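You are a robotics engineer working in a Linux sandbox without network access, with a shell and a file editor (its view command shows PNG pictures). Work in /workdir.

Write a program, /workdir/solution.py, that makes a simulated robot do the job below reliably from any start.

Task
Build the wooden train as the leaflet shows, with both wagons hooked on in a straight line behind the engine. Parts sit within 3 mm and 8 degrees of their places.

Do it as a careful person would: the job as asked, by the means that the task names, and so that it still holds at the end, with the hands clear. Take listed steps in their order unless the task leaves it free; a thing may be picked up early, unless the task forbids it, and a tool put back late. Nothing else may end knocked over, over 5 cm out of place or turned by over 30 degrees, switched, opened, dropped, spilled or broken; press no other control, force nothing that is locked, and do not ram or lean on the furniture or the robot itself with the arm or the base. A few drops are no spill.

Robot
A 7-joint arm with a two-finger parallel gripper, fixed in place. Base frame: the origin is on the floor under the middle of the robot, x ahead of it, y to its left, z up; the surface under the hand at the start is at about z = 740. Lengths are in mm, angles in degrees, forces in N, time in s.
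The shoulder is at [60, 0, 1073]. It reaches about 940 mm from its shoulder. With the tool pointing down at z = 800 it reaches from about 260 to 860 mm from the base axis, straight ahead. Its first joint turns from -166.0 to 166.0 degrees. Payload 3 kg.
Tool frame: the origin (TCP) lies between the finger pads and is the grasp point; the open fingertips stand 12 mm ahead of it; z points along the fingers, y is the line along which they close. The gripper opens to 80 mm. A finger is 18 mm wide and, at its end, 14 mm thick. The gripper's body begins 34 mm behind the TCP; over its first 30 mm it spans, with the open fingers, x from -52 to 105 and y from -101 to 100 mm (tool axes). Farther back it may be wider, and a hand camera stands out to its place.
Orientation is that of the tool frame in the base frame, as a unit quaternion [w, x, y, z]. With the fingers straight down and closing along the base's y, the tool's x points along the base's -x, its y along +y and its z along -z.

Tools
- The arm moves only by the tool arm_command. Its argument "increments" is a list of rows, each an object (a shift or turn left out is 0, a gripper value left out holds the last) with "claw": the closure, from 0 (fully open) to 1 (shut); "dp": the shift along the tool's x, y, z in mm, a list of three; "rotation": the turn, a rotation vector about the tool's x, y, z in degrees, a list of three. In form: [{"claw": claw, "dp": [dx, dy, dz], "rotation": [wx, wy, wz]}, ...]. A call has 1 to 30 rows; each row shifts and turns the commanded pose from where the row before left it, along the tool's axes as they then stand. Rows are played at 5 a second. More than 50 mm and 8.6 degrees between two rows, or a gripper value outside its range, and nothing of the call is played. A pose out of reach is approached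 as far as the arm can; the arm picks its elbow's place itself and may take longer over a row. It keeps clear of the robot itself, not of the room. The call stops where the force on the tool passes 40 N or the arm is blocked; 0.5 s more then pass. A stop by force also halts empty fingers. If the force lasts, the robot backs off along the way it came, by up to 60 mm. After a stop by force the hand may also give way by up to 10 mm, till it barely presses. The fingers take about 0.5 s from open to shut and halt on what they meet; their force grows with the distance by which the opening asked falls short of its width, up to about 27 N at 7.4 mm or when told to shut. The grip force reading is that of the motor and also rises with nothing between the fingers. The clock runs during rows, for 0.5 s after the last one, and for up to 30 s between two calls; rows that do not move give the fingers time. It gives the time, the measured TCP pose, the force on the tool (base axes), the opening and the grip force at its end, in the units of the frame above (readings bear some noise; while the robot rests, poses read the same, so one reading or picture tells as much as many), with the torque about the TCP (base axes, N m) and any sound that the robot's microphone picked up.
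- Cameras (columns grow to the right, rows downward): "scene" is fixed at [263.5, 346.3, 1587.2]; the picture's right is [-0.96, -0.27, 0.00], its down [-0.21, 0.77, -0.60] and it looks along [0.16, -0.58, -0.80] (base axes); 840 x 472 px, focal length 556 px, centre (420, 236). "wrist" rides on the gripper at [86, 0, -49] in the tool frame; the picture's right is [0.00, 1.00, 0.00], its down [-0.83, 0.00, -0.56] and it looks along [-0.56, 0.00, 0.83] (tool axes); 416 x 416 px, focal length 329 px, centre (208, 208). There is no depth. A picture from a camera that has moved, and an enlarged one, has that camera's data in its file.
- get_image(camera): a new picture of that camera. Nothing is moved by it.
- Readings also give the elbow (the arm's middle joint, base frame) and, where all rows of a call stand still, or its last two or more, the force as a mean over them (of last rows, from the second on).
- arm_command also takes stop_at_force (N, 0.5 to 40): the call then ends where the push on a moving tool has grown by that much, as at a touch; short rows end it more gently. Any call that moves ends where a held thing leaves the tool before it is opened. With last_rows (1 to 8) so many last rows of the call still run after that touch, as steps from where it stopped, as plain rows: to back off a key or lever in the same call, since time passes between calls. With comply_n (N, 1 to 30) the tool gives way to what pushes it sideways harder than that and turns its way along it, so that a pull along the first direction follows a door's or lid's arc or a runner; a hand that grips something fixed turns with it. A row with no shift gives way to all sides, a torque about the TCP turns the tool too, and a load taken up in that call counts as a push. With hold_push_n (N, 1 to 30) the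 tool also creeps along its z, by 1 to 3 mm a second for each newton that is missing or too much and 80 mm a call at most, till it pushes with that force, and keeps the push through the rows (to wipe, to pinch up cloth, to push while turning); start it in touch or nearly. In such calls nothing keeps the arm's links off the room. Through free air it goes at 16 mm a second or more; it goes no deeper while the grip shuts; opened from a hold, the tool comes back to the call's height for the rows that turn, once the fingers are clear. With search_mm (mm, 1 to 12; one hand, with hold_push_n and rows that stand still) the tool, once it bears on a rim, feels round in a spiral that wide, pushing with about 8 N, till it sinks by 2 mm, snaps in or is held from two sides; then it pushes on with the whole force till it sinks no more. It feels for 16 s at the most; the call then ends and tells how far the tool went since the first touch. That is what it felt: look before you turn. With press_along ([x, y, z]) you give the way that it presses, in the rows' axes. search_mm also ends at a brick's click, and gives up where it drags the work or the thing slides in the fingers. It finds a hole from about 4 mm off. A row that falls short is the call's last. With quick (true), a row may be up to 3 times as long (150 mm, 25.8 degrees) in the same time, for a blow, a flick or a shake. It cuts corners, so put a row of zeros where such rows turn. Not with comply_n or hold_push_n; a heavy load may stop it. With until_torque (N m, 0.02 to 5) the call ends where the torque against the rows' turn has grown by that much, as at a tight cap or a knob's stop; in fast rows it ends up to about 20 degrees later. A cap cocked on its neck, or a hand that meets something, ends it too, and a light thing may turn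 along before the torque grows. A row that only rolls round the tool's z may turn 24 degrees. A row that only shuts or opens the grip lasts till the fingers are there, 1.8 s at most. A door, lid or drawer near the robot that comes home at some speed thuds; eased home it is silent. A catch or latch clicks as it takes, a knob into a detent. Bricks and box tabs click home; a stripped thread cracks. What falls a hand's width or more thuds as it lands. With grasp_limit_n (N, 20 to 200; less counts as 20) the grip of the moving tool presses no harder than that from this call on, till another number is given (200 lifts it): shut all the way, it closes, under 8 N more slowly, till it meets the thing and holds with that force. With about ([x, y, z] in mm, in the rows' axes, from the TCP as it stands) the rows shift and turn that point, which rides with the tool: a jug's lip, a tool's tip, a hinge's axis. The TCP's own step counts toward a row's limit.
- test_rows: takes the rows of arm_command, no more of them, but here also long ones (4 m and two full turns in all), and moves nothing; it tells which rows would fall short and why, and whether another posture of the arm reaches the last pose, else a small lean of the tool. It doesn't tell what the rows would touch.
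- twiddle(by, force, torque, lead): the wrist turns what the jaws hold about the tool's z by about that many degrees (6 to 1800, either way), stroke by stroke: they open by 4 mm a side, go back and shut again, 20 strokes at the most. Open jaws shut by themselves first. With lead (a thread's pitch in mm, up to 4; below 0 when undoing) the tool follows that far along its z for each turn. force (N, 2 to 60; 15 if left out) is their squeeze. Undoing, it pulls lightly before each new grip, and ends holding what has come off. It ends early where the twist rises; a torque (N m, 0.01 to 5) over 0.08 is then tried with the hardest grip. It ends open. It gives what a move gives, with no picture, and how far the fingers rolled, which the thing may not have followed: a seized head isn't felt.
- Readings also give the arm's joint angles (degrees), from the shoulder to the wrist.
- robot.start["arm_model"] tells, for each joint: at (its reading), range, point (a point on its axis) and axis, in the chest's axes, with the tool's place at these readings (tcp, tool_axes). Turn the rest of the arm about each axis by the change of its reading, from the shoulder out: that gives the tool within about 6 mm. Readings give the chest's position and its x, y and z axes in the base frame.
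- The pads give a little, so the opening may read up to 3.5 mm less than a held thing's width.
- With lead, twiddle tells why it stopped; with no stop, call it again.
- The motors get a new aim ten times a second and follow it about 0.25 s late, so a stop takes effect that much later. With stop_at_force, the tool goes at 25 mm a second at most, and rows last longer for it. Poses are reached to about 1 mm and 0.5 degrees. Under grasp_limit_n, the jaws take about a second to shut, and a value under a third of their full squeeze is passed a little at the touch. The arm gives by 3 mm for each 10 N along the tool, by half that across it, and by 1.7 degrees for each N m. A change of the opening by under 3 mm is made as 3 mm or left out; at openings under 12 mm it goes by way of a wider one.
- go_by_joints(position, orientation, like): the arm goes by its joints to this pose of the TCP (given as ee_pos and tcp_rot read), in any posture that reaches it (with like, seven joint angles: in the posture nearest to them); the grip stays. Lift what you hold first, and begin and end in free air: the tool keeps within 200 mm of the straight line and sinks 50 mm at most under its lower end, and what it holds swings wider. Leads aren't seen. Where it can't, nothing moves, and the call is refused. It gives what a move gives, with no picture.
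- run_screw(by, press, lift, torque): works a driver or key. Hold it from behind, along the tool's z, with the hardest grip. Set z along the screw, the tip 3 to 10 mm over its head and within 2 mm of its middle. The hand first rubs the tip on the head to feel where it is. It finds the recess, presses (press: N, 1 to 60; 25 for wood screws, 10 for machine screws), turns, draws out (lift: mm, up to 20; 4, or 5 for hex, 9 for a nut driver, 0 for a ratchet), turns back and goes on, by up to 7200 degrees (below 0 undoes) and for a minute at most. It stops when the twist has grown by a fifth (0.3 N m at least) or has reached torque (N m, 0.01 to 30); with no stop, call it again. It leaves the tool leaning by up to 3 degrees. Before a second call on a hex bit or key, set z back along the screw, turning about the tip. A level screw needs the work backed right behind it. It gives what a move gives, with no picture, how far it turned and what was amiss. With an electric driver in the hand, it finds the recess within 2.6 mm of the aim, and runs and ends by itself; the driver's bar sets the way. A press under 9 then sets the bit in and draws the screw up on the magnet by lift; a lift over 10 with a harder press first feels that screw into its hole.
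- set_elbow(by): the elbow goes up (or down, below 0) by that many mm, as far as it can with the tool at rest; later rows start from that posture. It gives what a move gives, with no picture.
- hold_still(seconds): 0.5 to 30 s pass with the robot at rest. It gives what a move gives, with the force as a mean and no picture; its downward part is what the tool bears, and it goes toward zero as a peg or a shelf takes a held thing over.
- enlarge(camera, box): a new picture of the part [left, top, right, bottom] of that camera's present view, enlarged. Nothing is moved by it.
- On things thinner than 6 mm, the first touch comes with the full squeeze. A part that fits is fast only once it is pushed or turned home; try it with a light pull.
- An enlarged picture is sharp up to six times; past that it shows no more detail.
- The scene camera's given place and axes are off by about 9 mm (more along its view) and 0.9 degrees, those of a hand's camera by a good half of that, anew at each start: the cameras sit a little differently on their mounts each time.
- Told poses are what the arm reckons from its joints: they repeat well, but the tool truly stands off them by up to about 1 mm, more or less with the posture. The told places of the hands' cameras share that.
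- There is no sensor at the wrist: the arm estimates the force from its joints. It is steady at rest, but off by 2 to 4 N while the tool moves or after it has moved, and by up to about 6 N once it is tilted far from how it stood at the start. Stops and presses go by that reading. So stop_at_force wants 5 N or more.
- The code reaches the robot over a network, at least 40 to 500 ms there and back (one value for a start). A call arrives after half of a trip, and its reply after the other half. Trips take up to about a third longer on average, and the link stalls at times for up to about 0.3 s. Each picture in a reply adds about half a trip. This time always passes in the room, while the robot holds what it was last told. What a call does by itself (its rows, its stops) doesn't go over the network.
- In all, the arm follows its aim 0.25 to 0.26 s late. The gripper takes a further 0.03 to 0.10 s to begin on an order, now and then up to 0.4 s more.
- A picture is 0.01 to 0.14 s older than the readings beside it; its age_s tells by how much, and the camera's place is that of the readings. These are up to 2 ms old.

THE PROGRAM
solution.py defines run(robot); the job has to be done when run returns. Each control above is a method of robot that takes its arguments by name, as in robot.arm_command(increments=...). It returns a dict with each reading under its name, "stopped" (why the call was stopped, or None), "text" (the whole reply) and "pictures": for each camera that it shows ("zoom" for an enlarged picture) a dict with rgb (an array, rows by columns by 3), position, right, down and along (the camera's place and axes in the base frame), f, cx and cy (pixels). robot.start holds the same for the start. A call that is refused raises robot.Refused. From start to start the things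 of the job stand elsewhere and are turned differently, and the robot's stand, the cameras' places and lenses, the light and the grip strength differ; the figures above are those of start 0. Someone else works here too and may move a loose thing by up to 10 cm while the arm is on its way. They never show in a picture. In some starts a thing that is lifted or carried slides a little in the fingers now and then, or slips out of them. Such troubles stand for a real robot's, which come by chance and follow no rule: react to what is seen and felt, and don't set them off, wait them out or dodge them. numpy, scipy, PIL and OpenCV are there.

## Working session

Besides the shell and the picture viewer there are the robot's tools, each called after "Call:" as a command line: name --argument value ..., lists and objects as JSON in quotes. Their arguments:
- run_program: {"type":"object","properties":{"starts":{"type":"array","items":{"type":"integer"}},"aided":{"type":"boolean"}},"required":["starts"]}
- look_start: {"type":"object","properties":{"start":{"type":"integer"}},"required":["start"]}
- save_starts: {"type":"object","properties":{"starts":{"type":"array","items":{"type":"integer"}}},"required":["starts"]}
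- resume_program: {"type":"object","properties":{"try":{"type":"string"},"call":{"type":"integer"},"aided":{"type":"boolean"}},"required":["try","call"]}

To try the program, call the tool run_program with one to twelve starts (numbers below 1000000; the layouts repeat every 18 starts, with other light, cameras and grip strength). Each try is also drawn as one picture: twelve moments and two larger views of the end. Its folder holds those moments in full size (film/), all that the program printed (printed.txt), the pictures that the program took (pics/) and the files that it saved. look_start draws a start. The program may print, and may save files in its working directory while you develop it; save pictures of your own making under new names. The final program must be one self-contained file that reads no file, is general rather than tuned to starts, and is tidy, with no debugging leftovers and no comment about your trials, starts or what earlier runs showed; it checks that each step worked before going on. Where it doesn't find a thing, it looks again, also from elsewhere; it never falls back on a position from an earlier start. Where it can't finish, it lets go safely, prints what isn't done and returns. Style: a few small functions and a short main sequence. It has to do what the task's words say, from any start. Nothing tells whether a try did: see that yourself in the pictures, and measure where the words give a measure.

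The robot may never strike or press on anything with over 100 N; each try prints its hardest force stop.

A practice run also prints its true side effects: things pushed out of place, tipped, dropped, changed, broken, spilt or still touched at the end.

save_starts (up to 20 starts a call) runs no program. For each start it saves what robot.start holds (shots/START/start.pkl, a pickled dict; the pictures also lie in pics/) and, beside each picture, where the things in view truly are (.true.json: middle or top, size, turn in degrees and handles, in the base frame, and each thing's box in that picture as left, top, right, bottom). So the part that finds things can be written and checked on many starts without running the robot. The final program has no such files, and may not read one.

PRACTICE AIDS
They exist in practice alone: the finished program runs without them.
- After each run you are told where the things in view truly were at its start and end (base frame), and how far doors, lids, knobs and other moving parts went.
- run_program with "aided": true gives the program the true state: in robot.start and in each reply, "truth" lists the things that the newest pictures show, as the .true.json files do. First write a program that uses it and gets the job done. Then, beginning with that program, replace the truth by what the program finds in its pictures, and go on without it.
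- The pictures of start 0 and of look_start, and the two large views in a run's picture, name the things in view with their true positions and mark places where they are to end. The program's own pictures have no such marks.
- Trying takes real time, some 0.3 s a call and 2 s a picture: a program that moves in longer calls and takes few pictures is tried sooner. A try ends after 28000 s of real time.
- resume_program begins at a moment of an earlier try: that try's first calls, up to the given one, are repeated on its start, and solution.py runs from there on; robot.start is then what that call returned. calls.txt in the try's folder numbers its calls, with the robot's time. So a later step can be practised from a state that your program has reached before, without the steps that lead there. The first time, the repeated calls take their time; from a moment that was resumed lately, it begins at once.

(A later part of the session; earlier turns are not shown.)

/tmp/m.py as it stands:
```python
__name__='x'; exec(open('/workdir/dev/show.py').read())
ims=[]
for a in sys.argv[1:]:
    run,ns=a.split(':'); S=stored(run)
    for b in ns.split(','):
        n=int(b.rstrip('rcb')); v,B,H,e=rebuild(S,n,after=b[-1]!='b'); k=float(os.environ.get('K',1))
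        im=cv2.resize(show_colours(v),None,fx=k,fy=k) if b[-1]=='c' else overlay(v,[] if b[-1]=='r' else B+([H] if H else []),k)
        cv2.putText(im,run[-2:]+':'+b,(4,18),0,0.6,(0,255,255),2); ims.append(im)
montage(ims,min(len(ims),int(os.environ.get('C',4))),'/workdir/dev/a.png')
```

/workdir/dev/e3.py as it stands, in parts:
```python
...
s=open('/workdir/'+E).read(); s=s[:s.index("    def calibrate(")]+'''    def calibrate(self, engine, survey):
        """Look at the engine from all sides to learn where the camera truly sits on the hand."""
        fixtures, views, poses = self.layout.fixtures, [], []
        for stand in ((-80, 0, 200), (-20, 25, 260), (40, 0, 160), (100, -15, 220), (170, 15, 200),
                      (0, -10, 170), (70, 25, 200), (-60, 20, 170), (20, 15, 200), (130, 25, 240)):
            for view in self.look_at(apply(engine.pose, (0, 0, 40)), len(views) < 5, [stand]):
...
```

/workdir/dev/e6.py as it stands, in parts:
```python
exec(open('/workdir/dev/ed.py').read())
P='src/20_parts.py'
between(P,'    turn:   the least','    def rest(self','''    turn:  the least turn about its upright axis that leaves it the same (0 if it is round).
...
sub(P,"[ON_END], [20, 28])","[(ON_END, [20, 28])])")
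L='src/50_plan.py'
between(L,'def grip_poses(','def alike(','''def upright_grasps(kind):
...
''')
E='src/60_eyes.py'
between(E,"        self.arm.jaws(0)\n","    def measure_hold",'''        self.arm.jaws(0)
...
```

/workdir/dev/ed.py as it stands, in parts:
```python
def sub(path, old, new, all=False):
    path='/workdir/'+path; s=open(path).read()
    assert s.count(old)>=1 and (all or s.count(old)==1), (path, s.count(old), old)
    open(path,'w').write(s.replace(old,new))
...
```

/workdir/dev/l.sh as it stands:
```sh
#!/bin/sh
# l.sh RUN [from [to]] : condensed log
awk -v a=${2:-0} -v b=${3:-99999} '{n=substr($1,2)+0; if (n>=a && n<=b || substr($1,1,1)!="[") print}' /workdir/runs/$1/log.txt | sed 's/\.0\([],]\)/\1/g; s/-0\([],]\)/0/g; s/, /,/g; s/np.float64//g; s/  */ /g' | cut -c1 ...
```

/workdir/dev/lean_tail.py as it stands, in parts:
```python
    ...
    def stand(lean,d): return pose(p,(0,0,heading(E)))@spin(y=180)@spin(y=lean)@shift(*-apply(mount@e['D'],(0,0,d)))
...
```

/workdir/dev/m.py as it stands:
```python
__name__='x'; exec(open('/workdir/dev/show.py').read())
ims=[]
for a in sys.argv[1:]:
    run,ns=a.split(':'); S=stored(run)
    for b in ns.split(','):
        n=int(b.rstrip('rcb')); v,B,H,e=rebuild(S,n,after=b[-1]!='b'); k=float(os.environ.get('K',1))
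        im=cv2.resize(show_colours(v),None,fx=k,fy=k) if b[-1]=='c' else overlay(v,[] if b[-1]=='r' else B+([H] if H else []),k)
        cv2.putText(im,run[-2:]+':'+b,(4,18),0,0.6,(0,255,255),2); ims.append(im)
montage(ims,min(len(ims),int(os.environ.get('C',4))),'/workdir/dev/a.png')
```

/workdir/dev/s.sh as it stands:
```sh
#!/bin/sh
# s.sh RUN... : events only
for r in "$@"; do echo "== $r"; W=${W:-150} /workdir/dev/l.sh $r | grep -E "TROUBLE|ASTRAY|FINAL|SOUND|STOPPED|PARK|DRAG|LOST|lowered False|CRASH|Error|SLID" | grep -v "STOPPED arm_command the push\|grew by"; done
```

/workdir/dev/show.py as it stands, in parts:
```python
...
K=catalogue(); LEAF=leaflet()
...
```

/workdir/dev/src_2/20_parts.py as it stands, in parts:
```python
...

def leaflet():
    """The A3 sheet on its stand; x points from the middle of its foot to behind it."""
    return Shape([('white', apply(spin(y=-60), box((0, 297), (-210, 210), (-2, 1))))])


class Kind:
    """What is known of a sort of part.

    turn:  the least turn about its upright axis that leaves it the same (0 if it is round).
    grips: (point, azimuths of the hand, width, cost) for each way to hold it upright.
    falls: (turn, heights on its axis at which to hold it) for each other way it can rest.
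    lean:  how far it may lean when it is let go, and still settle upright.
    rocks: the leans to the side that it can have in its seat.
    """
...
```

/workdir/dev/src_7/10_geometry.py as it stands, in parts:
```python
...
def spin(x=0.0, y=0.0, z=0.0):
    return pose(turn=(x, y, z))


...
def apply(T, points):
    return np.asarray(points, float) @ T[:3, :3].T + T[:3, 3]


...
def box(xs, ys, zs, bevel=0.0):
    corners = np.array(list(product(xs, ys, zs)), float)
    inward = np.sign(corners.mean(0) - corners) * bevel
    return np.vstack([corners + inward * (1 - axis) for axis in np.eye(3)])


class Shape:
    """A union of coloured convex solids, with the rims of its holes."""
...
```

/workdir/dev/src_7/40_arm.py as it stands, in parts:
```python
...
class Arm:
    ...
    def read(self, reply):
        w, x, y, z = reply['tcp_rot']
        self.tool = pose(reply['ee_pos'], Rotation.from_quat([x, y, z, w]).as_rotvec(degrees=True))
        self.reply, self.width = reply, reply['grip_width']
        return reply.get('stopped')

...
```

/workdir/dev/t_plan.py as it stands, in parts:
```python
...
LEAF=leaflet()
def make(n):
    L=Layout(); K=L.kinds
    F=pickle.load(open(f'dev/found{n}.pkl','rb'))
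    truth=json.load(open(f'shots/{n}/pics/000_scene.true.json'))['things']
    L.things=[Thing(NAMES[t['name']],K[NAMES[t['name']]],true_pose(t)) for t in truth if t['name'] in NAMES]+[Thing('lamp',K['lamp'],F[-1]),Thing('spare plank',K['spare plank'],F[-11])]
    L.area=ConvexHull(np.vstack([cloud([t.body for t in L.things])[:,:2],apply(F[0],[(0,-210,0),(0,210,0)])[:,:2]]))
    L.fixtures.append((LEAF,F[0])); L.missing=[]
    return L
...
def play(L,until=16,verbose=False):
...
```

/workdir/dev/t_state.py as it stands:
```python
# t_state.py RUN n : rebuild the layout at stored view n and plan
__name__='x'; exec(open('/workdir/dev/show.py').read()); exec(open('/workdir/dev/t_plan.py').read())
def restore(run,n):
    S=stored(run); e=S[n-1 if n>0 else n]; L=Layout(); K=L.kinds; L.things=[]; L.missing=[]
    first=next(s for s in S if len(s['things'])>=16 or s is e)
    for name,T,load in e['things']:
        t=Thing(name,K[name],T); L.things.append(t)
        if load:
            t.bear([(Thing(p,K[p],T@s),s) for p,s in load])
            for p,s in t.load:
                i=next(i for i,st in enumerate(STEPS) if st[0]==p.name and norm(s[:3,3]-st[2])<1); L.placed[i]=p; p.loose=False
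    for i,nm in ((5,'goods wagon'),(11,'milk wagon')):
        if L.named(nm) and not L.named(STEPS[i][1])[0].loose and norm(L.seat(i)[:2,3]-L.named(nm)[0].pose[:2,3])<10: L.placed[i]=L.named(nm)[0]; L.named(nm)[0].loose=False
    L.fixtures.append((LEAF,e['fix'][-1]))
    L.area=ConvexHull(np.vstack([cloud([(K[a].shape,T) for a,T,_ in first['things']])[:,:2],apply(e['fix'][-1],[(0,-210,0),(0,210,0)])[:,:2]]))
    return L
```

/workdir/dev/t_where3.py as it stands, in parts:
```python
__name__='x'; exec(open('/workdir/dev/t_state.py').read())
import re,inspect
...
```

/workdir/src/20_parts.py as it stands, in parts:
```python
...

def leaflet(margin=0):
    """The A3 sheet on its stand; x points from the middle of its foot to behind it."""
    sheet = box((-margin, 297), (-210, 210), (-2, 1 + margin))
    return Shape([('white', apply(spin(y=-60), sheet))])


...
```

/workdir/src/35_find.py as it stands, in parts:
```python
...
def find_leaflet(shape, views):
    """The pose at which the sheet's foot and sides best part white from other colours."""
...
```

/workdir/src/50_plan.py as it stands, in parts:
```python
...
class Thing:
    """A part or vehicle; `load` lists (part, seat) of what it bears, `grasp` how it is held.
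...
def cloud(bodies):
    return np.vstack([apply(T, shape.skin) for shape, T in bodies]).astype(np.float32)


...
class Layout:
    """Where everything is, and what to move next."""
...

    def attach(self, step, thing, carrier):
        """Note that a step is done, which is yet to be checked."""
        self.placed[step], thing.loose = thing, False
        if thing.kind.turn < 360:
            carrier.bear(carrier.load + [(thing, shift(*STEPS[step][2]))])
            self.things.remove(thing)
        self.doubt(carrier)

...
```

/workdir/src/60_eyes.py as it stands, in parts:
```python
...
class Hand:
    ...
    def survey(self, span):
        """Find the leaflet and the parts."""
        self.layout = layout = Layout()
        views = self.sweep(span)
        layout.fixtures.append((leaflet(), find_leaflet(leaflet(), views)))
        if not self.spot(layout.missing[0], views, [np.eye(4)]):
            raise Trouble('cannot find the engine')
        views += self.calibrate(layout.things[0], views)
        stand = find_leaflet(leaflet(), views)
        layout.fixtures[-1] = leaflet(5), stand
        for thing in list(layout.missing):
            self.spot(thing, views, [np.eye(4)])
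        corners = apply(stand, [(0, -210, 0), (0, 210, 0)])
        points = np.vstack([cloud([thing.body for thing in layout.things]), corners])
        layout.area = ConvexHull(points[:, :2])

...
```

```bash
cd /workdir; sed -n 95,168p src/30_vision.py; sed -n '/^def find_leaflet/,/^def /p' src/35_find.py; cat dev/resume_tail.py | head -50; sed -n 30,40p dev/tail.py
```

```text
        flat = (np.asarray(pixels, float) - self.centre) / self.f
        rays = np.concatenate([flat, np.ones_like(flat[..., :1])], -1) @ self.pose[:3, :3].T
        return self.eye + rays * (z - self.eye[2]) / np.minimum(rays[..., 2:], -1e-3)

    def scale(self, point):
        """Pixels to the millimetre at a point."""
        return self.f / max((point - self.eye) @ self.pose[:3, 2], 1.0)

    def outline(self, corners):
        """The polygon that a convex solid covers in the picture."""
        depth = (corners - self.eye) @ self.pose[:3, 2] - 20
        if depth.min() < 0:
            ahead, behind = np.meshgrid(np.flatnonzero(depth > 0), np.flatnonzero(depth <= 0))
            a, b = corners[ahead.ravel()], corners[behind.ravel()]
            share = (depth[ahead] / (depth[ahead] - depth[behind])).reshape(-1, 1)
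            corners = np.vstack([corners[depth > 0], a + (b - a) * share])
        if len(corners) < 3:
            return None
        return cv2.convexHull(self.project(corners).astype(np.float32))[:, 0]

    def paint(self, bodies, size=None, origin=(0, 0), zoom=1.0):
        """A picture of colour numbers (0 where nothing is) of (shape, pose) bodies."""
        canvas = np.zeros(tuple(self.size[::-1] if size is None else size), np.uint8)
        for shape, T in bodies:
            patches = [(COLOURS.index(c), v) for c, v in zip(shape.colours, shape.corners)]
            patches += [(UNKNOWN, rim) for rim, facing in shape.rims
                        if facing * T[:3, 2] @ (self.eye - apply(T, rim[0])) > 0]
            for number, corners in patches:
                polygon = self.outline(apply(T, corners))
                if polygon is not None:
                    polygon = ((polygon - origin + 0.5) * zoom - 0.5) * 8
                    cv2.fillConvexPoly(canvas, polygon.round().astype(np.int32), number, shift=3)
        return canvas

    def steps(self, pixels, normals, reach):
        """Offset and strength of the best colour step along each normal, within reach."""
        s = np.arange(-np.ceil(reach) - 1, np.ceil(reach) + 1.1, 0.5)
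        line = pixels[:, None] + normals[:, None] * s[:, None]
        aside = normals[:, None, ::-1] * (1, -1)
        profile = sum(cv2.remap(self.image, (line + k * aside).astype(np.float32), None,
                                cv2.INTER_LINEAR, borderMode=cv2.BORDER_REPLICATE)
                      for k in (-1, 0, 1)) / 3
        change = profile[:, 2:] - profile[:, :-2]
        grey = change.mean(2)
        step = np.sqrt(grey ** 2 + 3 * np.sum((change - grey[..., None]) ** 2, 2))
        step /= profile[:, 1:-1].mean(2) + 50
        before, at, after, s = step[:, :-2], step[:, 1:-1], step[:, 2:], s[2:-2]
        merit = (at >= before) * (at >= after) * np.minimum(at, 0.2) * np.exp(-(s / reach) ** 2)
        best = np.arange(len(pixels)), merit.argmax(1)
        bend = np.minimum(before[best] - 2 * at[best] + after[best], -1e-6)
        offset = s[best[1]] + 0.25 * np.clip((before[best] - after[best]) / bend, -1, 1)
        return offset, ramp(at[best], 0.02, 0.07) * (merit[best] > 0)


# ---------------------------------------------------------------- fitting models to edges

ROUGH = 7, 5, 4, 3, 2  # how far off edges are sought, round by round, from a rough guess


def in_sight(points, shape, T, view, blockers):
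    """Numbers of those of a shape's points that show in the view, and their share of all that
    the shape itself doesn't hide."""
    chosen = np.flatnonzero(~shape.hides(points, apply(inv(T), view.eye)))
    count = max(len(chosen), 1)
    chosen = chosen[view.inside(view.project(apply(T, points[chosen])))]
    for margin, bodies in ((-1.0, view.cover), (0.3, blockers)):
        for other, where in bodies:
            local, eye = apply(inv(where) @ T, points[chosen]), apply(inv(where), view.eye)
            aside = norm(np.cross(unit(local - eye), other.centre - eye), axis=1)
            if np.any(aside < other.radius):
                chosen = chosen[~other.hides(local, eye, margin)]
    return chosen, len(chosen) / count


def find_leaflet(shape, views):
    """The pose at which the sheet's foot and sides best part white from other colours."""
    inner = [(15, y, 0) for y in np.linspace(-190, 190, 11)]
    outer = [(-15, y, 0) for _, y, _ in inner]
    for side, up in product((-1, 1), (30, 70, 110, 150, 190)):
        inner, outer = inner + [(up, side * 197, 0)], outer + [(up, side * 225, 0)]
    probes = apply(spin(y=-60), inner + outer)
    offsets, heights = probes[:, :2] @ (1, 1j), TABLE + probes[:, 2].clip(min=0)
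    whites = [cv2.blur(view.colours[COLOURS.index('white')], (9, 9)) for view in views]
    for view, white in zip(views, whites):
        white[~open_pixels(view, [])] = np.nan
    azimuths = np.median([polar(view.eye)[0] for view in views]) + np.arange(-50, 51, 2.5)
    grid = np.array(list(product(azimuths, range(450, 950, 20), range(-60, 61, 5))))
    for _ in range(2):
        places = SHOULDER[0] + grid[:, 1] * np.exp(1j * np.radians(grid[:, 0]))
        headings = grid[:, 0] + grid[:, 2]
        plan = places[:, None] + np.exp(1j * np.radians(headings[:, None])) * offsets
        points, merit = np.dstack([plan.real, plan.imag, np.broadcast_to(heights, plan.shape)]), 0
        for view, white in zip(views, whites):
            pixels = view.project(points).astype(np.float32)
            seen = cv2.remap(white, pixels, None, cv2.INTER_NEAREST, borderValue=np.nan)
            merit += np.nansum(seen[:, :len(inner)] - seen[:, len(inner):] - 0.3, 1)
        best = merit.argmax()
        T = pose((places[best].real, places[best].imag, TABLE), (0, 0, headings[best]))
        grid = grid[best] + np.array(list(product(np.linspace(-1, 1, 9), repeat=3))) * (2.5, 20, 5)
    return fit(shape, T, views, [], flat(10, 3), reaches=(12, 8, 5, 4))[0]


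# ---------------------------------------------------------------- the camera's place on the hand

def reconcile(shape, poses, views):

# ======== resume: restore the state of RUN at CALL
_init=Hand.__init__
def _restored(h,robot):
    def when(r,c): return float(next(l for l in open(f'/workdir/runs/{r}/calls.txt') if l.split()[0]==str(c)).split()[1])
    RUN,CALL=min(((x.split(':')[0],int(x.split(':')[1])) for x in RUNS.split(',')),key=lambda x:abs(when(*x)-robot.start['t']))
    S=_pk.load(open(f'/workdir/runs/{RUN}/views.pkl','rb')); e=[x for x in S if x['call']<=CALL][-1]
    h.arm,h.layout=Arm(robot),Layout(); _H[0]=h; L=h.layout; K=L.kinds; L.missing=[]
    h.sample=dict(S[0]['cam'],rgb=cv2.imdecode(S[0]['rgb'],1)); h.mount,h.correction,h.tint=e['mount'],e['D'],e['tint']
    h.held,h.anchor,h.unsure=None,None,False; h.middle=np.mean([polar(np.array(s['cam']['position']))[0] for s in S[:10]])
    first=next(s for s in S if len(s['things'])>=16 or s is e)
    for name,T,load in e['things']:
        t=Thing(name,K[name],T); L.things.append(t)
        if load:
            t.bear([(Thing(p,K[p],T@s),s) for p,s in load])
            for p,s in t.load:
                i=next(i for i,st in enumerate(STEPS) if st[0]==p.name and norm(s[:3,3]-st[2])<1); L.placed[i]=p; p.loose=False
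    L.missing=[Thing(n,K[n]) for n in e['missing']]
    for i,nm in ((5,'goods wagon'),(11,'milk wagon')):
        if L.named(nm) and L.named(STEPS[i][1]) and not L.named(STEPS[i][1])[0].loose and norm(L.seat(i)[:2,3]-L.named(nm)[0].pose[:2,3])<10: L.placed[i]=L.named(nm)[0]; L.named(nm)[0].loose=False
    L.fixtures.append((leaflet(5),e['fix'][-1]))
    L.area=ConvexHull(np.vstack([cloud([(K[a].shape,T) for a,T,_ in first['things']])[:,:2],apply(e['fix'][-1],[(0,-210,0),(0,210,0)])[:,:2]]))
    L.doubt(*L.named('engine'),*[t for t in L.things if t.load]); h.arm.adrift=True; h.rise(110)
Hand.__init__=_restored
if SHORT: Layout.todo=property(lambda s:[i for i in range(int(SHORT)) if i not in s.placed])
_wrap(None,'fit',lambda r,c,*a,**k:_fits.append(r))
_wrap(None,'overlap',lambda r,c,*a,**k:_ovs.append(r[0]))
_wrap(None,'find',lambda r,c,t,vs,*a,**k:_log('  find',t.name,len(vs),[(round(float(s),2),*np.round(T[:3,3]).astype(int).tolist(),round(heading(T)),t.kind.rest(T)) for s,T in r[:3]]))
_wrap(Layout,'lose',lambda r,c,l,t:_log('  LOST',t.name))
def _looked(v,c,h,*a):
    _N[0]+=1
    _STORE.append(dict(n=_N[0],call=_CALLS[0],rgb=cv2.imencode('.png',np.asarray(a[0]['rgb']))[1],cam={k:x for k,x in a[0].items() if k!='rgb'},width=a[1],done=len(h.layout.placed),
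        things=[(t.name,t.pose,[(p.name,s) for p,s in t.load]) for t in h.layout.things],held=h.held and h.held.name,hold=h.hold if h.held else None,missing=[t.name for t in h.layout.missing],D=h.correction,tint=h.tint,mount=h.mount,fix=[T for _,T in h.layout.fixtures],truth=h.arm.robot.truth))
_wrap(Hand,'view',None,lambda h,*a:_looked(None,None,h,*a))
_wrap(Hand,'view',lambda v,c,h,*a:setattr(v,'n',_N[0]))
_wrap(Hand,'measure_hold',lambda r,c,h,v:_log(f'  hold v{_N[0]}',_f(inv(h.anchor)@h.hold),'SLID '+str(_f(inv(c)@h.anchor)) if c is not h.anchor else '',f'sup {max(f[1] for f in _fits):.2f}/{_fits[0][1]:.2f} n {len(_fits)} sh {_fits[0][2]:.2f} w {h.arm.width}' if _fits else 'hidden'),lambda h,v:(_fits.clear(),h.anchor)[1])
```

```bash
cd /workdir; cp -r src dev/src_8; cat > /tmp/e.py <<'E'
exec(open('/workdir/dev/ed.py').read())
sub('src/20_parts.py','''def leaflet(margin=0):
    """The A3 sheet on its stand; x points from the middle of its foot to behind it."""
    sheet = box((-margin, 297), (-210, 210), (-2, 1 + margin))
    return Shape([('white', apply(spin(y=-60), sheet))])
''','''def leaflet():
    """The A3 sheet on its stand; x points from the middle of its foot to behind it."""
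    return Shape([('white', apply(spin(y=-60), box((0, 297), (-210, 210), (-2, 1))))])


def background():
    """What the hand keeps out of, in the leaflet's frame: the leaflet and the space under it,
    the wall behind it, and the table's far corner, where other things stand."""
    sheet = apply(spin(y=-60), box((-5, 297), (-213, 213), (-2, 6)))
    wall = apply(spin(y=3), box((175, 185), (-600, 600), (0, 600)))
    solids = np.vstack([sheet, sheet * (1, 1, 0)]), wall, box((-20, 175), (340, 660), (0, 200))
    return [Shape([('white', corners)]) for corners in solids]
''')
sub('src/60_eyes.py','''        layout.fixtures.append((leaflet(), find_leaflet(leaflet(), views)))
''','''        layout.furnish(find_leaflet(leaflet(), views))
''')
sub('src/60_eyes.py','''        layout.fixtures[-1] = leaflet(5), stand
''','''        layout.furnish(stand)
''')
sub('src/50_plan.py','''    def attach(self, step, thing, carrier):
''','''    def furnish(self, stand):
        """Note where the leaflet stands, and with it the rest of the background."""
        self.fixtures[1:] = [(shape, stand) for shape in background()]

    def attach(self, step, thing, carrier):
''')
sub('dev/resume_tail.py',"L.fixtures.append((leaflet(5),e['fix'][-1]))","L.furnish(e['fix'][-1])")
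sub('dev/t_state.py',"L.fixtures.append((LEAF,e['fix'][-1]))","L.furnish(e['fix'][-1])")
sub('dev/t_plan.py',"L.fixtures.append((LEAF,F[0]))","L.furnish(F[0])")
E
python3 /tmp/e.py; cat > dev/t_all.py <<'E'
# t_all.py old|new layouts... : play the planner through on the layouts as found
__name__='x'; exec(open('/workdir/dev/t_state.py').read())
F=pickle.load(open('dev/layouts.pkl','rb'))
def layout_of(l,old=False):
    leaf,things,r=F[l]; L=Layout(); K=L.kinds
    L.things=[Thing(a,K[a],T) for a,T,_ in things]; L.missing=[]
    L.area=ConvexHull(np.vstack([cloud([t.body for t in L.things])[:,:2],apply(leaf,[(0,-210,0),(0,210,0)])[:,:2]]))
    if old: L.fixtures.append((Shape([('white', apply(spin(y=-60), box((-5, 297), (-210, 210), (-2, 6))))]),leaf))
    else: L.furnish(leaf)
    return L
if len(sys.argv)>2:
  for l in map(int,sys.argv[2:]):
    t0=time.time(); L=layout_of(l,sys.argv[1]=='old'); out=play(L)
    print(l,sys.argv[1],len(L.placed),' | '.join(out),f'{time.time()-t0:.0f}s',flush=True)
E
sed -i 's/^if __name__==.__main__. and len(sys.argv)>2:/if __name__=="__main__" and len(sys.argv)>2:/' dev/show.py; nproc
python3 - <<'E'
__name__='x'; exec(open('/workdir/dev/load.py').read())
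import time; t=time.time(); print([len(s.skin) for s in background()],len(leaflet().skin),time.time()-t)
E
export OMP_NUM_THREADS=1 OPENBLAS_NUM_THREADS=1
for m in old new; do for ls in "0 1 2 3 4 5 6 7 8" "9 10 11 12 13 14 15 16 17"; do (timeout 550 python3 dev/t_all.py $m $ls > "/tmp/all_$m$(echo $ls|cut -c1).txt" 2>&1 &) ; done; done; sleep 200; cat /tmp/all_* | sort -n -s -k1,1 | cut -c1-260
```

```text
2
[2659, 1989, 2416] 1851 0.03360462188720703
0 new 16 roof 27 t12/12 | dome 42 t0/0 | PARK teal block 13 t0/0 r0 l0 | goods wagon 38 t12/12 | PARK orange block 60 t0/0 r0 l0 | plank 46 t12/12 | PARK lamp 6 t0/0 r0 l0 45s
0 old 16 roof 27 t12/12 | dome 42 t0/0 | PARK teal block 13 t0/0 r0 l0 | goods wagon 38 t12/12 | PARK orange block 60 t0/0 r0 l0 | plank 46 t12/12 | PARK lamp 6 t0/0 r0 l0 44s
1 new 16 cab 21 t12/12 | goods wagon 24 t12/12 | plank 36 t0/0 | PARK churn 10 t0/0 r0 l0 45s
1 old 16 cab 21 t12/12 | goods wagon 24 t12/12 | plank 36 t0/0 | PARK churn 10 t0/0 r0 l0 43s
2 new 16 boiler 29 t12/12 | PARK churn 10 t0/0 r0 l0 | goods wagon 26 t12/12 | PARK orange block 51 t12/12 r0 l0 | PARK churn 10 t0/0 r0 l0 49s
2 old 16 boiler 23 t12/12 | PARK churn 10 t0/0 r0 l0 | goods wagon 26 t12/12 | PARK orange block 51 t12/12 r0 l0 | PARK churn 10 t0/0 r0 l0 48s
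3 new 16 PARK engine 0 t0/0 r0 l0 | cab 28 t12/12 | PARK white ring 25 t0/0 r0 l0 | PARK orange block 56 t0/0 r0 l0 47s
3 old 16 PARK engine 0 t0/0 r0 l0 | cab 28 t12/12 | PARK white ring 25 t0/0 r0 l0 | PARK orange block 56 t0/0 r0 l0 | teal block 31 t12/12 47s
9 new 16 goods wagon 13 t12/12 | lamp 35 t24/24 34s
9 old 16 goods wagon 13 t12/12 | lamp 35 t24/24 33s
10 new 16 dome 35 t0/0 | PARK orange block 35 t0/0 r0 l0 | PARK churn 10 t0/0 r0 l0 | goods wagon 26 t12/12 | PARK teal block 35 t0/0 r0 l0 | plank 57 t35/35 35s
10 old 16 PARK orange block 35 t0/0 r0 l0 | PARK churn 10 t0/0 r0 l0 | goods wagon 26 t12/12 | PARK teal block 35 t0/0 r0 l0 | plank 57 t35/35 38s
11 new 16 roof 41 t12/12 | chimney 31 t24/24 | dome 37 t0/0 | PARK white ring 25 t0/0 r0 l0 | PARK churn 10 t0/0 r0 l0 | goods wagon 28 t12/12 | PARK orange block 59 t0/0 r0 l0 | plank 41 t12/12 53s
11 old 16 roof 41 t12/12 | chimney 31 t24/24 | dome 37 t0/0 | PARK white ring 25 t0/0 r0 l0 | PARK churn 10 t0/0 r0 l0 | goods wagon 28 t12/12 | PARK orange block 59 t0/0 r0 l0 | plank 41 t12/12 53s
12 new 16 PARK cab 63 t24/24 r0 l0 | chimney 14 t12/12 | goods wagon 12 t12/12 36s
12 old 16 PARK cab 60 t24/24 r0 l0 | chimney 14 t12/12 | goods wagon 12 t12/12 34s
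```

```bash
cd /workdir; W=170 dev/s.sh 085_start96 085_start97 085_start99 | grep -v FINAL | cut -c1-170; sleep 120; cat /tmp/all_* | sort -n -s -k1,1 | cut -c1-260 | awk '$1>3 && $1<9 || $1>12'
```

```text
== 085_start96
[142 t274] STOPPED arm_command stopped in row 6: the held thing left the tool; the commanded pose is now the measured one [1.9,0.7,2.6] 0.0
[142 t274] SOUND heard: thud
[142 t277] TROUBLE the arm stopped: stopped in row 6: the held thing left the tool; the commanded pose is now the measured one v66 [0.88] [0.98]
[144 t279] LOST boiler
[150 t295] LOST spare plank
[162 t325] MOVE 0 boiler PARK cost 527 grip [0,4,16] 70 p13 a0 from [73,828,766,118,12,-22] to [41,575,764,91,1,-51]
[182 t381] LOST boiler
[182 t381] TROUBLE the boiler is not where it was v81 [0.11] [0.23]
[197 t418] MOVE 0 boiler PARK cost 62 grip [0,0,22] 70 p13 a0 from [39,575,764,93,3,-56] to [35,539,762,-90,0 -3]
[214 t452] lowered False boiler [0.1,-0.1,4.5,-0.2,-0.2,-0.1]
[228 t472] STOPPED arm_command stopped in row 1: the held thing left the tool; the commanded pose is now the measured one [-0.8,0.2,1.3] 0.0
[228 t474] TROUBLE the arm stopped: stopped in row 1: the held thing left the tool; the commanded pose is now the measured one v97 [0.22,0.17] [0.97]
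[230 t476] LOST boiler
[244 t509] MOVE 0 boiler PARK cost 492 grip [0,4,16] 70 p13 a0 from [36,539,766,88,0,7] to [41,575,764,91,1,-51]
[262 t560] LOST boiler
[262 t560] TROUBLE the boiler is not where it was v110 [0] [0]
[277 t597] MOVE 0 boiler PARK cost 687 grip [0,0,20] 40 p13 a0 from [34,580,762,9,0,0] to [44,561,762,44,0,0]
[295 t654] MOVE 0 boiler PARK cost 439 grip [0,4,18] 70 p13 a0 from [43,562,766,-47,6,-6] to [36,530,766,-46,-17,18]
[311 t705] hold v129 [0 0 0,0 0 0] SLID [0.4,6.5,2.3,15.6,-0.1,-0.1] sup 1.00/0.74 n 28 sh 0.68 w 70.0
[311 t705] lowered False boiler [-0.5,5.9,0.9,15.7,0 -0.1]
[314 t709] MOVE 0 boiler PARK cost 63 grip [0,3,21] 70 p13 a0 from [36,529,766,-46,8,-8] to [66,471,761,-45,-34,34]
[330 t734] lowered False boiler [-0.1,-0.1,4.2,-0.2,-0.1,-0.5]
[345 t758] hold v141 [0 0,0 0 0 0 SLID [-0.2,0.3,-3.4,-0.1,0 0 sup 0.99/0.81 n 28 sh 0.77 w 42.8
[446 t942] MOVE 5 yellow ring PARK cost 4 grip [0,0,16] 34 p13 a0 from [56,686,756,122,0 0] to [39,545,756,120,0 0]
[464 t978] MOVE 5 churn PARK cost 10 grip [0,0,27] 26 p13 a0 from [50,672,767,-36,0,0 to [83,570,767,-30,0,0
[510 t1059] MOVE 6 orange block PARK cost 70 grip [0,0,16] 72 p13 a0 from [67,759,756,178,12,0 to [27,647,756,0,-12,0]
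[662 t1324] hold v258 [0,0 0 0 0 0] SLID [1,-0.2,-2.8,0 0.7,0.4] sup 0.83/0.64 n 28 sh 0.61 w 25.0
[699 t1381] STOPPED arm_command stopped in row 8: the held thing left the tool; the commanded pose is now the measured one [-2,1.3,2.2] 0.0
[699 t1381] SOUND heard: thud
[699 t1384] TROUBLE the arm stopped: stopped in row 8: the held thing left the tool; the commanded pose is now the measured one v271 [0.8] [0.98]
[700 t1385] LOST churn
[714 t1419] MOVE 14 churn PARK cost 100 grip [-4,0,30] 26 p13 a0 from [83,631,757,34,-37,-25] to [76,443,773,120,-15,27]
[727 t1444] hold v282 [0,0,0,0 0,0] SLID [2,-0.3,0.3,0.2,-1.5,-0.1] sup 0.78/0.62 n 28 sh 0.52 w 24.9
== 085_start97
[37 t61] MOVE 0 engine PARK cost 0 grip [37,0,58] 34 p13 a0 from [41,612,798,106,0 0] to [41,610,798,102,0 0]
[93 t161] MOVE 2 chimney PARK cost 6 grip [0,0,37] 24 p13 a0 from [55,352,777,4,0,0] to [53,480,777,0,0,0]
[186 t322] MOVE 5 white ring PARK cost 26 grip [0,0,16] 34 p13 a0 from [25,612,756,5,0,0] to [12,602,756,-45,0,0
[196 t346] hold v76 [0 0,0,0,0 0] SLID [0.8,0.2,-0.5,0 -2.3,0] sup 0.80/0.64 n 28 sh 0.49 w 32.6
[241 t430] STOPPED arm_command stopped in row 5: the held thing left the tool; the commanded pose is now the measured one [-2.7,-0.7,-0.1] 0.0
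[241 t431] TROUBLE the arm stopped: stopped in row 5: the held thing left the tool; the commanded pose is now the measured one v92 [0.89] [0.99]
[243 t434] LOST orange block
[266 t479] hold v101 [0,0,0,0,0 0] SLID [-1.4,-0.3,-0.2,-0.1,0.1,0.2] sup 1.00/0.56 n 28 sh 0.70 w 39.2
[269 t489] hold v102 [0,0 0,0,0 0 SLID [0.3,-0.2,-3,-0.1,0.5,0.4] sup 0.95/0.95 n 28 sh 0.72 w 39.2
[307 t551] hold v116 [0 0 0 0,0,0] SLID [0.2,0.1,-0.8,0.2,-1.9,0 sup 0.82/0.67 n 28 sh 0.75 w 33.3
[341 t602] STOPPED arm_command stopped in row 5: the held thing left the tool; the commanded pose is now the measured one [-0.2,-0.9,1.5] 0.0
[341 t603] TROUBLE the arm stopped: stopped in row 5: the held thing left the tool; the commanded pose is now the measured one v128 [0.97] [0.96]
[343 t606] LOST plank
[375 t665] MOVE 11 lamp PARK cost 6 grip [0,0,25] 19 p13 a0 from [19,742,765,128,0 0] to [14,606,765,135,0 0]
[475 t819] hold v179 [0 0,0 0 0 0] SLID [-0.3,0.2,-1.9,-0.2,12,0.2] sup 0.74/0.58 n 28 sh 0.59 w 25.2
[497 t855] hold v187 [0,0,0 0,0 0 SLID [-1,0.2,1.4,0 -4.9,0 sup 0.81/0.69 n 28 sh 0.71 w 17.8
[499 t857] hold v188 [0,0,0,0,0 0] SLID [-1.6,0 2,-0.1,-3.5,-0.3] sup 0.91/0.70 n 28 sh 0.72 w 17.8
[528 t943] ASTRAY white ring [-1.6,-1.4,4.1,14,12,0.3]
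[528 t943] MOVE 7 churn PARK cost 21 grip [0,0,32] 26 p13 a0 from [23,701,811,-43,-4,6] to [26,537,772,0,0,0
[537 t970] hold v203 [0 0 0,0,0 0 SLID [-0.5,0.6,-2.9,0.6,13.3,-0.6] sup 0.78/0.65 n 28 sh 0.61 w 25.2
[539 t974] hold v204 [0,0,0 0 0 0 SLID [1.3,-0.2,-0.7,-0.3,-13.5,-0.3] sup 0.68/0.34 n 28 sh 0.54 w 24.4
[546 t982] MOVE 7 churn PARK cost 20 grip [0,0,32] 26 p13 a0 from [20,721,807,-56,-4,6] to [11,538,772,-60,0,0
[558 t1007] hold v211 [0,0,0,0,0,0] SLID [3.2,-0.1,-3.5,-0.7,3,0.5] sup 0.73/0.49 n 28 sh 0.60 w 25.2
[565 t1015] LOST churn
[565 t1015] TROUBLE the churn is not where it was v214 [0.48] [0.47]
[573 t1032] LOST churn
[573 t1032] LOST lamp
[573 t1032] LOST white ring
[633 t1165] MOVE 11 churn PARK cost 15 grip [0,0,32] 26 p13 a0 from [18,742,804,-15,-5,8] to [10,629,772,-15,0,0
[646 t1183] hold v249 [0 0,0,0 0,0 SLID [5.2,-0.3,-5,-0.8,-6.4,-0.1] sup 0.76/0.36 n 28 sh 0.58 w 24.4
[648 t1186] hold v250 [0,0 0,0,0,0] SLID [1.9,-0.2,-1.9,-0.4,0.7,-0.5] sup 0.69/0.58 n 28 sh 0.66 w 24.4
[652 t1191] hold v252 [0 0 0 0,0 0] SLID [-0.8,0.2,0.1,0.1,1.5,-0.3] sup 0.74/0.61 n 28 sh 0.66 w 24.4
[664 t1212] STOPPED arm_command stopped in row 5: the held thing left the tool; the commanded pose is now the measured one [1.2,0.1,0.7] 10.0
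[664 t1214] TROUBLE the arm stopped: stopped in row 5: the held thing left the tool; the commanded pose is now the measured one v255 [0.23,0.62] [0.9,0.92]
[666 t1217] LOST milk wagon
[686 t1270] LOST milk wagon
[686 t1270] TROUBLE the milk wagon is not where it was v264 [0.31,0.22] [0.69,0.67]
[705 t1319] ASTRAY lamp False
[723 t1362] LOST milk wagon
[723 t1362] TROUBLE the milk wagon is not where it was v281 [0.32,0.22] [0.87,0.85]
[747 t1417] STOPPED arm_command stopped in row 5: the held thing left the tool; the commanded pose is now the measured one [-0.6,-1.4,0.5] 0.0
[747 t1419] TROUBLE the arm stopped: stopped in row 5: the held thing left the tool; the commanded pose is now the measured one v289 [0.18,0.65] [0.85,0.9]
[749 t1422] LOST milk wagon
[845 t1588] LOST churn
[845 t1588] TROUBLE the churn is not where it was v326 [0.61] [0.43]
[877 t1648] MOVE 15 lamp PARK cost 601 grip [-7,0,22] 19 p13 a0 from [7,704,757,67,-12,-28] to [2,651,757,-44,-22,21]
[891 t1675] hold v344 [0,0,0 0,0 0] SLID [1.1,0.3,-0.5,0,-2.4,0] sup 0.97/0.66 n 28 sh 0.53 w 18.5
[898 t1683] MOVE 15 lamp PARK cost 71 grip [-7,0,30] 19 p13 a0 from [2,657,757,137,-17,16] to [3,636,771,-75,-16,57]
[909 t1702] hold v350 [0 0 0 0 0,0] SLID [1.8,-0.4,-0.1,-0.2,-3.3,0 sup 1.00/0.43 n 28 sh 0.82 w 18.1
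== 085_start99
[163 t303] hold v66 [0 0,0,0,0,0] SLID [-5,0.3,-0.7,0.7,2.6,2.4] sup 0.59/0.37 n 190 sh 0.63 w 10.0
[163 t303] lowered False goods wagon [-5.1,-0.2,3.1,0.5,2.7,0.9]
[167 t317] LOST engine
[167 t317] TROUBLE the engine is not where it was v67 [0.23,0.26] [0.43,0.26]
[199 t393] ASTRAY dome [2.1,0 8.6,-41.3,6,158.1]
[226 t458] MOVE 5 white ring PARK cost 25 grip [0,0,16] 34 p13 a0 from [-18,645,756,154,0 0] to [-24,514,756,150,0 0]
4 new 16 dome 35 t0/0 | PARK orange block 32 t0/0 r0 l0 | PARK teal block 14 t0/0 r0 l0 | PARK churn 10 t0/0 r0 l0 | white ring 96 t45/45 | plank 36 t12/12 66s
4 old 16 dome 35 t0/0 | PARK orange block 32 t0/0 r0 l0 | PARK teal block 14 t0/0 r0 l0 | PARK churn 10 t0/0 r0 l0 | white ring 96 t45/45 | plank 36 t12/12 62s
5 new 16 cab 43 t24/24 | dome 36 t0/0 | PARK white ring 26 t0/0 r0 l0 | PARK orange block 57 t24/24 r0 l0 | teal block 21 t12/12 | plank 34 t12/12 | PARK churn 26 t12/12 r0 l0 | churn 53 t45/45 72s
5 old 16 cab 43 t24/24 | dome 36 t0/0 | PARK white ring 25 t0/0 r0 l0 | PARK orange block 57 t24/24 r0 l0 | teal block 21 t12/12 | plank 34 t12/12 | PARK churn 26 t12/12 r0 l0 | churn 53 t45/45 70s
13 new 16 PARK cab 192 t35/35 r0 l0 | PARK teal block 6 t0/0 r0 l0 | PARK churn 10 t0/0 r0 l0 | goods wagon 28 t12/12 | PARK lamp 31 t12/12 r0 l0 74s
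13 old 16 PARK teal block 6 t0/0 r0 l0 | PARK churn 10 t0/0 r0 l0 | goods wagon 28 t12/12 | PARK lamp 31 t12/12 r0 l0 44s
14 new 16 PARK dome 60 t24/24 r0 l0 | dome 35 t0/0 | PARK lamp 6 t0/0 r0 l0 | PARK orange block 62 t0/0 r0 l0 | teal block 50 t24/24 65s
14 old 16 PARK dome 60 t24/24 r0 l0 | dome 35 t0/0 | PARK lamp 6 t0/0 r0 l0 | PARK orange block 62 t0/0 r0 l0 | teal block 50 t24/24 62s
15 old 16 PARK churn 10 t0/0 r0 l0 | PARK lamp 7 t0/0 r0 l0 | orange block 49 t0/0 46s
```

```bash
cd /workdir; W=175 dev/l.sh 085_start99 148 170 | cut -c1-175; W=175 dev/l.sh 085_start97 512 530; K=1 C=3 timeout 100 python3 dev/m.py 085_start99:63,64,65,66,67,68
```

```text
[148 t278] locate goods wagon v[60] [-0.4,-0.3,0.6,0 0 0.1] sup/ov [(0.88,0.87)] sh 1.00
[149 t280] close [-12.8,1.3,52.6,0.3,-0.1,-0.1] err [0.4,-0.7,-0.5,0.4,-0.1,-0.2]
[150 t280] locate goods wagon v[60,61] [0.3,0,0 0,0.1,-0.1] sup/ov [(0.88,0.9)] sh 1.00
[151 t285] descend 49.0 fix [0.3,0,0.1,0,-0.1,0.1] err [-0.4,-0.8,-0.3,0.3,0 -0.3] F [0,0.4,-0.2]
[152 t286] jaws 0 10.0 44.8
[153 t288] move [9.3,0 -44,0,0,0] err [-0.2,-0.6,-0.2,0.3,0 -0.3] F [-1.1,-0.2,-2.9] 
[154 t288] hold v62 [0 -0.1,0.2,0,-0.1,0] sup 0.88/0.88 n 1 sh 0.62 w 10.0
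[156 t295] travel [-2,527,884,71,-3,-11] err [0,0.8,0,0.1,-0.1,0] j [-0.4,14.7,0.9,129.1,-17,41.2,-55.4]
[157 t295] hold v63 [-0.1,0.3,0.3,0.3,0,-0.1] sup 0.85/0.85 n 1 sh 0.62 w 10.0
[157 t295] locate engine v[63] [-0.2,-0.2,-0.1,-0.3,-0.3,0.2] sup/ov [(0.68,0.86),(0.32,0.77)] sh 0.59
[158 t298] close [114.3,-78.9,89.9,-0.5,0.4,-0.5] err [0.3,0.4,0.4,0.2,0.1,0.1]
[159 t298] hold v64 [-0.8,0.2,0.1,0.3,0.6,1.4] sup 0.87/0.87 n 1 sh 0.63 w 10.0
[159 t298] glimpse engine 64 [0,0 0,0,0 0] 0.0 0.0
[160 t300] close [0.1,-0.2,-0.2,-0.3,0.6,1.5] err [0.4,0.4,-0.5,0,0,0]
[161 t300] hold v65 [-0.8,0.2,0.1,0.3,0.6,1.4] sup 0.88/0.88 n 1 sh 0.63 w 10.0
[161 t300] glimpse engine 65 [0,0 0,0,0 0] 0.0 0.0
[162 t303] descend 24.5 TOUCH 8.2 fix [0 0,0 0 0,0 err [1.5,0.2,-8.1,0.1,-0.8,-0.1] F [-1.2,0.1,3.9]
[163 t303] hold v66 [0 0,0,0,0,0] SLID [-5,0.3,-0.7,0.7,2.6,2.4] sup 0.59/0.37 n 190 sh 0.63 w 10.0
[163 t303] lowered False goods wagon [-5.1,-0.2,3.1,0.5,2.7,0.9]
[164 t313] move [7.2,0.1,-32.1,0 0 0] err [0.6,0.3,1.4,-0.1,-0.2,0] F [-0.5,-0.6,-2.1] 
[166 t317] travel [-2,526,886,69,-6,-13] err [0.5,-0.1,0.4,-0.1,-0.1,-0.1] j [-0.9,15.7,1.9,126.8,-19.1,45.8,-51.8]
[167 t317] hold v67 [0.3,0.2,-0.1,-0.2,0.6,0.3] sup 0.85/0.85 n 1 sh 0.60 w 10.0
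[167 t317] LOST engine
[167 t317] TROUBLE the engine is not where it was v67 [0.23,0.26] [0.43,0.26]
[168 t319] move [14.2,0.5,-54.4,0 0,0] err [0.8,0.4,-0.1,-0.1,-0.1,-0.1] F [-1.4,-0.6,-2.7] 
[169 t324] travel [-15,605,1100,13,-15,-3] err [0.5,0.2,0.2,0.1,0.1,-0.2] j [-8.2,18.9,-6.7,86.6,-1.2,89.2,-12.9]
[170 t324] hold v68 [0.5,0 -0.3,-0.2,0.3,0.5] sup 0.81/0.81 n 1 sh 0.60 w 10.0
[512 t883] travel [23,721,916,-98,0 0 err [-0.1,0 -0.5,0.1,-0.2,0 j [23.6,40,-0.8,82.9,0.4,57.2,98.1]
[513 t883] locate milk wagon v[192,193,194] [-2.3,0.2,4.3,0,7.4,-0.1] sup/ov [(0.68,0.7),(0.34,0.65)] sh 1.00
[513 t883] inspected 194 churn 0.73,churn 0.75,churn 0.69,lamp 0.82
[516 t906] travel [45,635,914,188,0 0 err [0.2,0.2,-0.1,-0.2,-0.2,-0.1] j [44,25.5,1.4,107.5,-1.2,47.2,-187.8]
[519 t914] travel [44,572,914,9,0,0] err [0 -0.5,-0.7,-0.3,0 0] j [44,16.1,0.2,122.3,0.2,41.6,-9.6]
[521 t918] travel [42,587,914,61,0,0] err [0.1,0.1,-0.4,-0.2,0 0.1] j [35.4,18.5,6.9,118.8,-3.2,43,-59.3]
[522 t918] locate engine v[195,196,197] [0,-0.1,0.2,0.1,0,0.3] sup/ov [(0.55,0.84),(0.35,0.76)] sh 0.96
[522 t918] inspected 197 boiler 0.85,cab 0.74,roof 0.79,chimne 0.62,dome 0.87
[523 t931] travel [32,676,914,202,0 0 err [-0.4,0,0.4,0.2,-0.2,-0.3] j [11.3,34.6,24.6,96.3,-17.1,53.1,-192.5]
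[525 t938] travel [30,617,914,25,0,0] err [0.5,-0.1,-0.8,-0.2,-0.2,0.1] j [33.9,22.6,-4.1,112.1,2.4,45.2,-26.1]
[527 t943] travel [34,656,914,-109,0 0 err [-0.2,-0.5,0.1,0.2,0,-0.2] j [55.3,31,-24,102,15.8,50.4,99.3]
[528 t943] locate goods wagon v[198,199,200] [-0.3,0 -0.3,-0.1,-0.1,0.3] sup/ov [(0.71,0.76),(0.51,0.68)] sh 1.00
[528 t943] ASTRAY white ring [-1.6,-1.4,4.1,14,12,0.3]
[528 t943] inspected 200 orange 0.81,white 0.70,yellow 0.83,teal b 0.80,plank 0.87
[528 t943] parking churn 21 [543.7,233.1,740,0,0,25.7]
[528 t943] parking churn 21 [543.7,233.1,740,0,0,25.7]
[528 t943] MOVE 7 churn PARK cost 21 grip [0,0,32] 26 p13 a0 from [23,701,811,-43,-4,6] to [26,537,772,0,0,0
[529 t958] jaws 39.0 39.6 0.0
[530 t961] travel [23,701,907,-43,-4,6] err [0.1,-0.7,0,0 0.2,0.2] j [32,40,-13.8,84.7,17.3,61.5,32.5]
```

```bash
cd /workdir; K=1.4 C=3 timeout 100 python3 dev/m.py 085_start99:63,64,65,66r,66,67r; cat /tmp/all_* | sort -n -s -k1,1 | cut -c1-260 | awk '$1>5 && $1<9 || $1>14'
```

```text
6 old 16 boiler 64 t24/24 | dome 36 t0/0 | PARK yellow ring 4 t0/0 r0 l0 | PARK churn 10 t0/0 r0 l0 | PARK orange block 70 t12/12 r0 l0 46s
15 new 16 PARK churn 10 t0/0 r0 l0 | PARK lamp 7 t0/0 r0 l0 | orange block 54 t0/0 50s
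15 old 16 PARK churn 10 t0/0 r0 l0 | PARK lamp 7 t0/0 r0 l0 | orange block 49 t0/0 46s
16 old 16 PARK teal block 7 t0/0 r0 l0 | goods wagon 25 t12/12 | PARK churn 10 t0/0 r0 l0 43s
```

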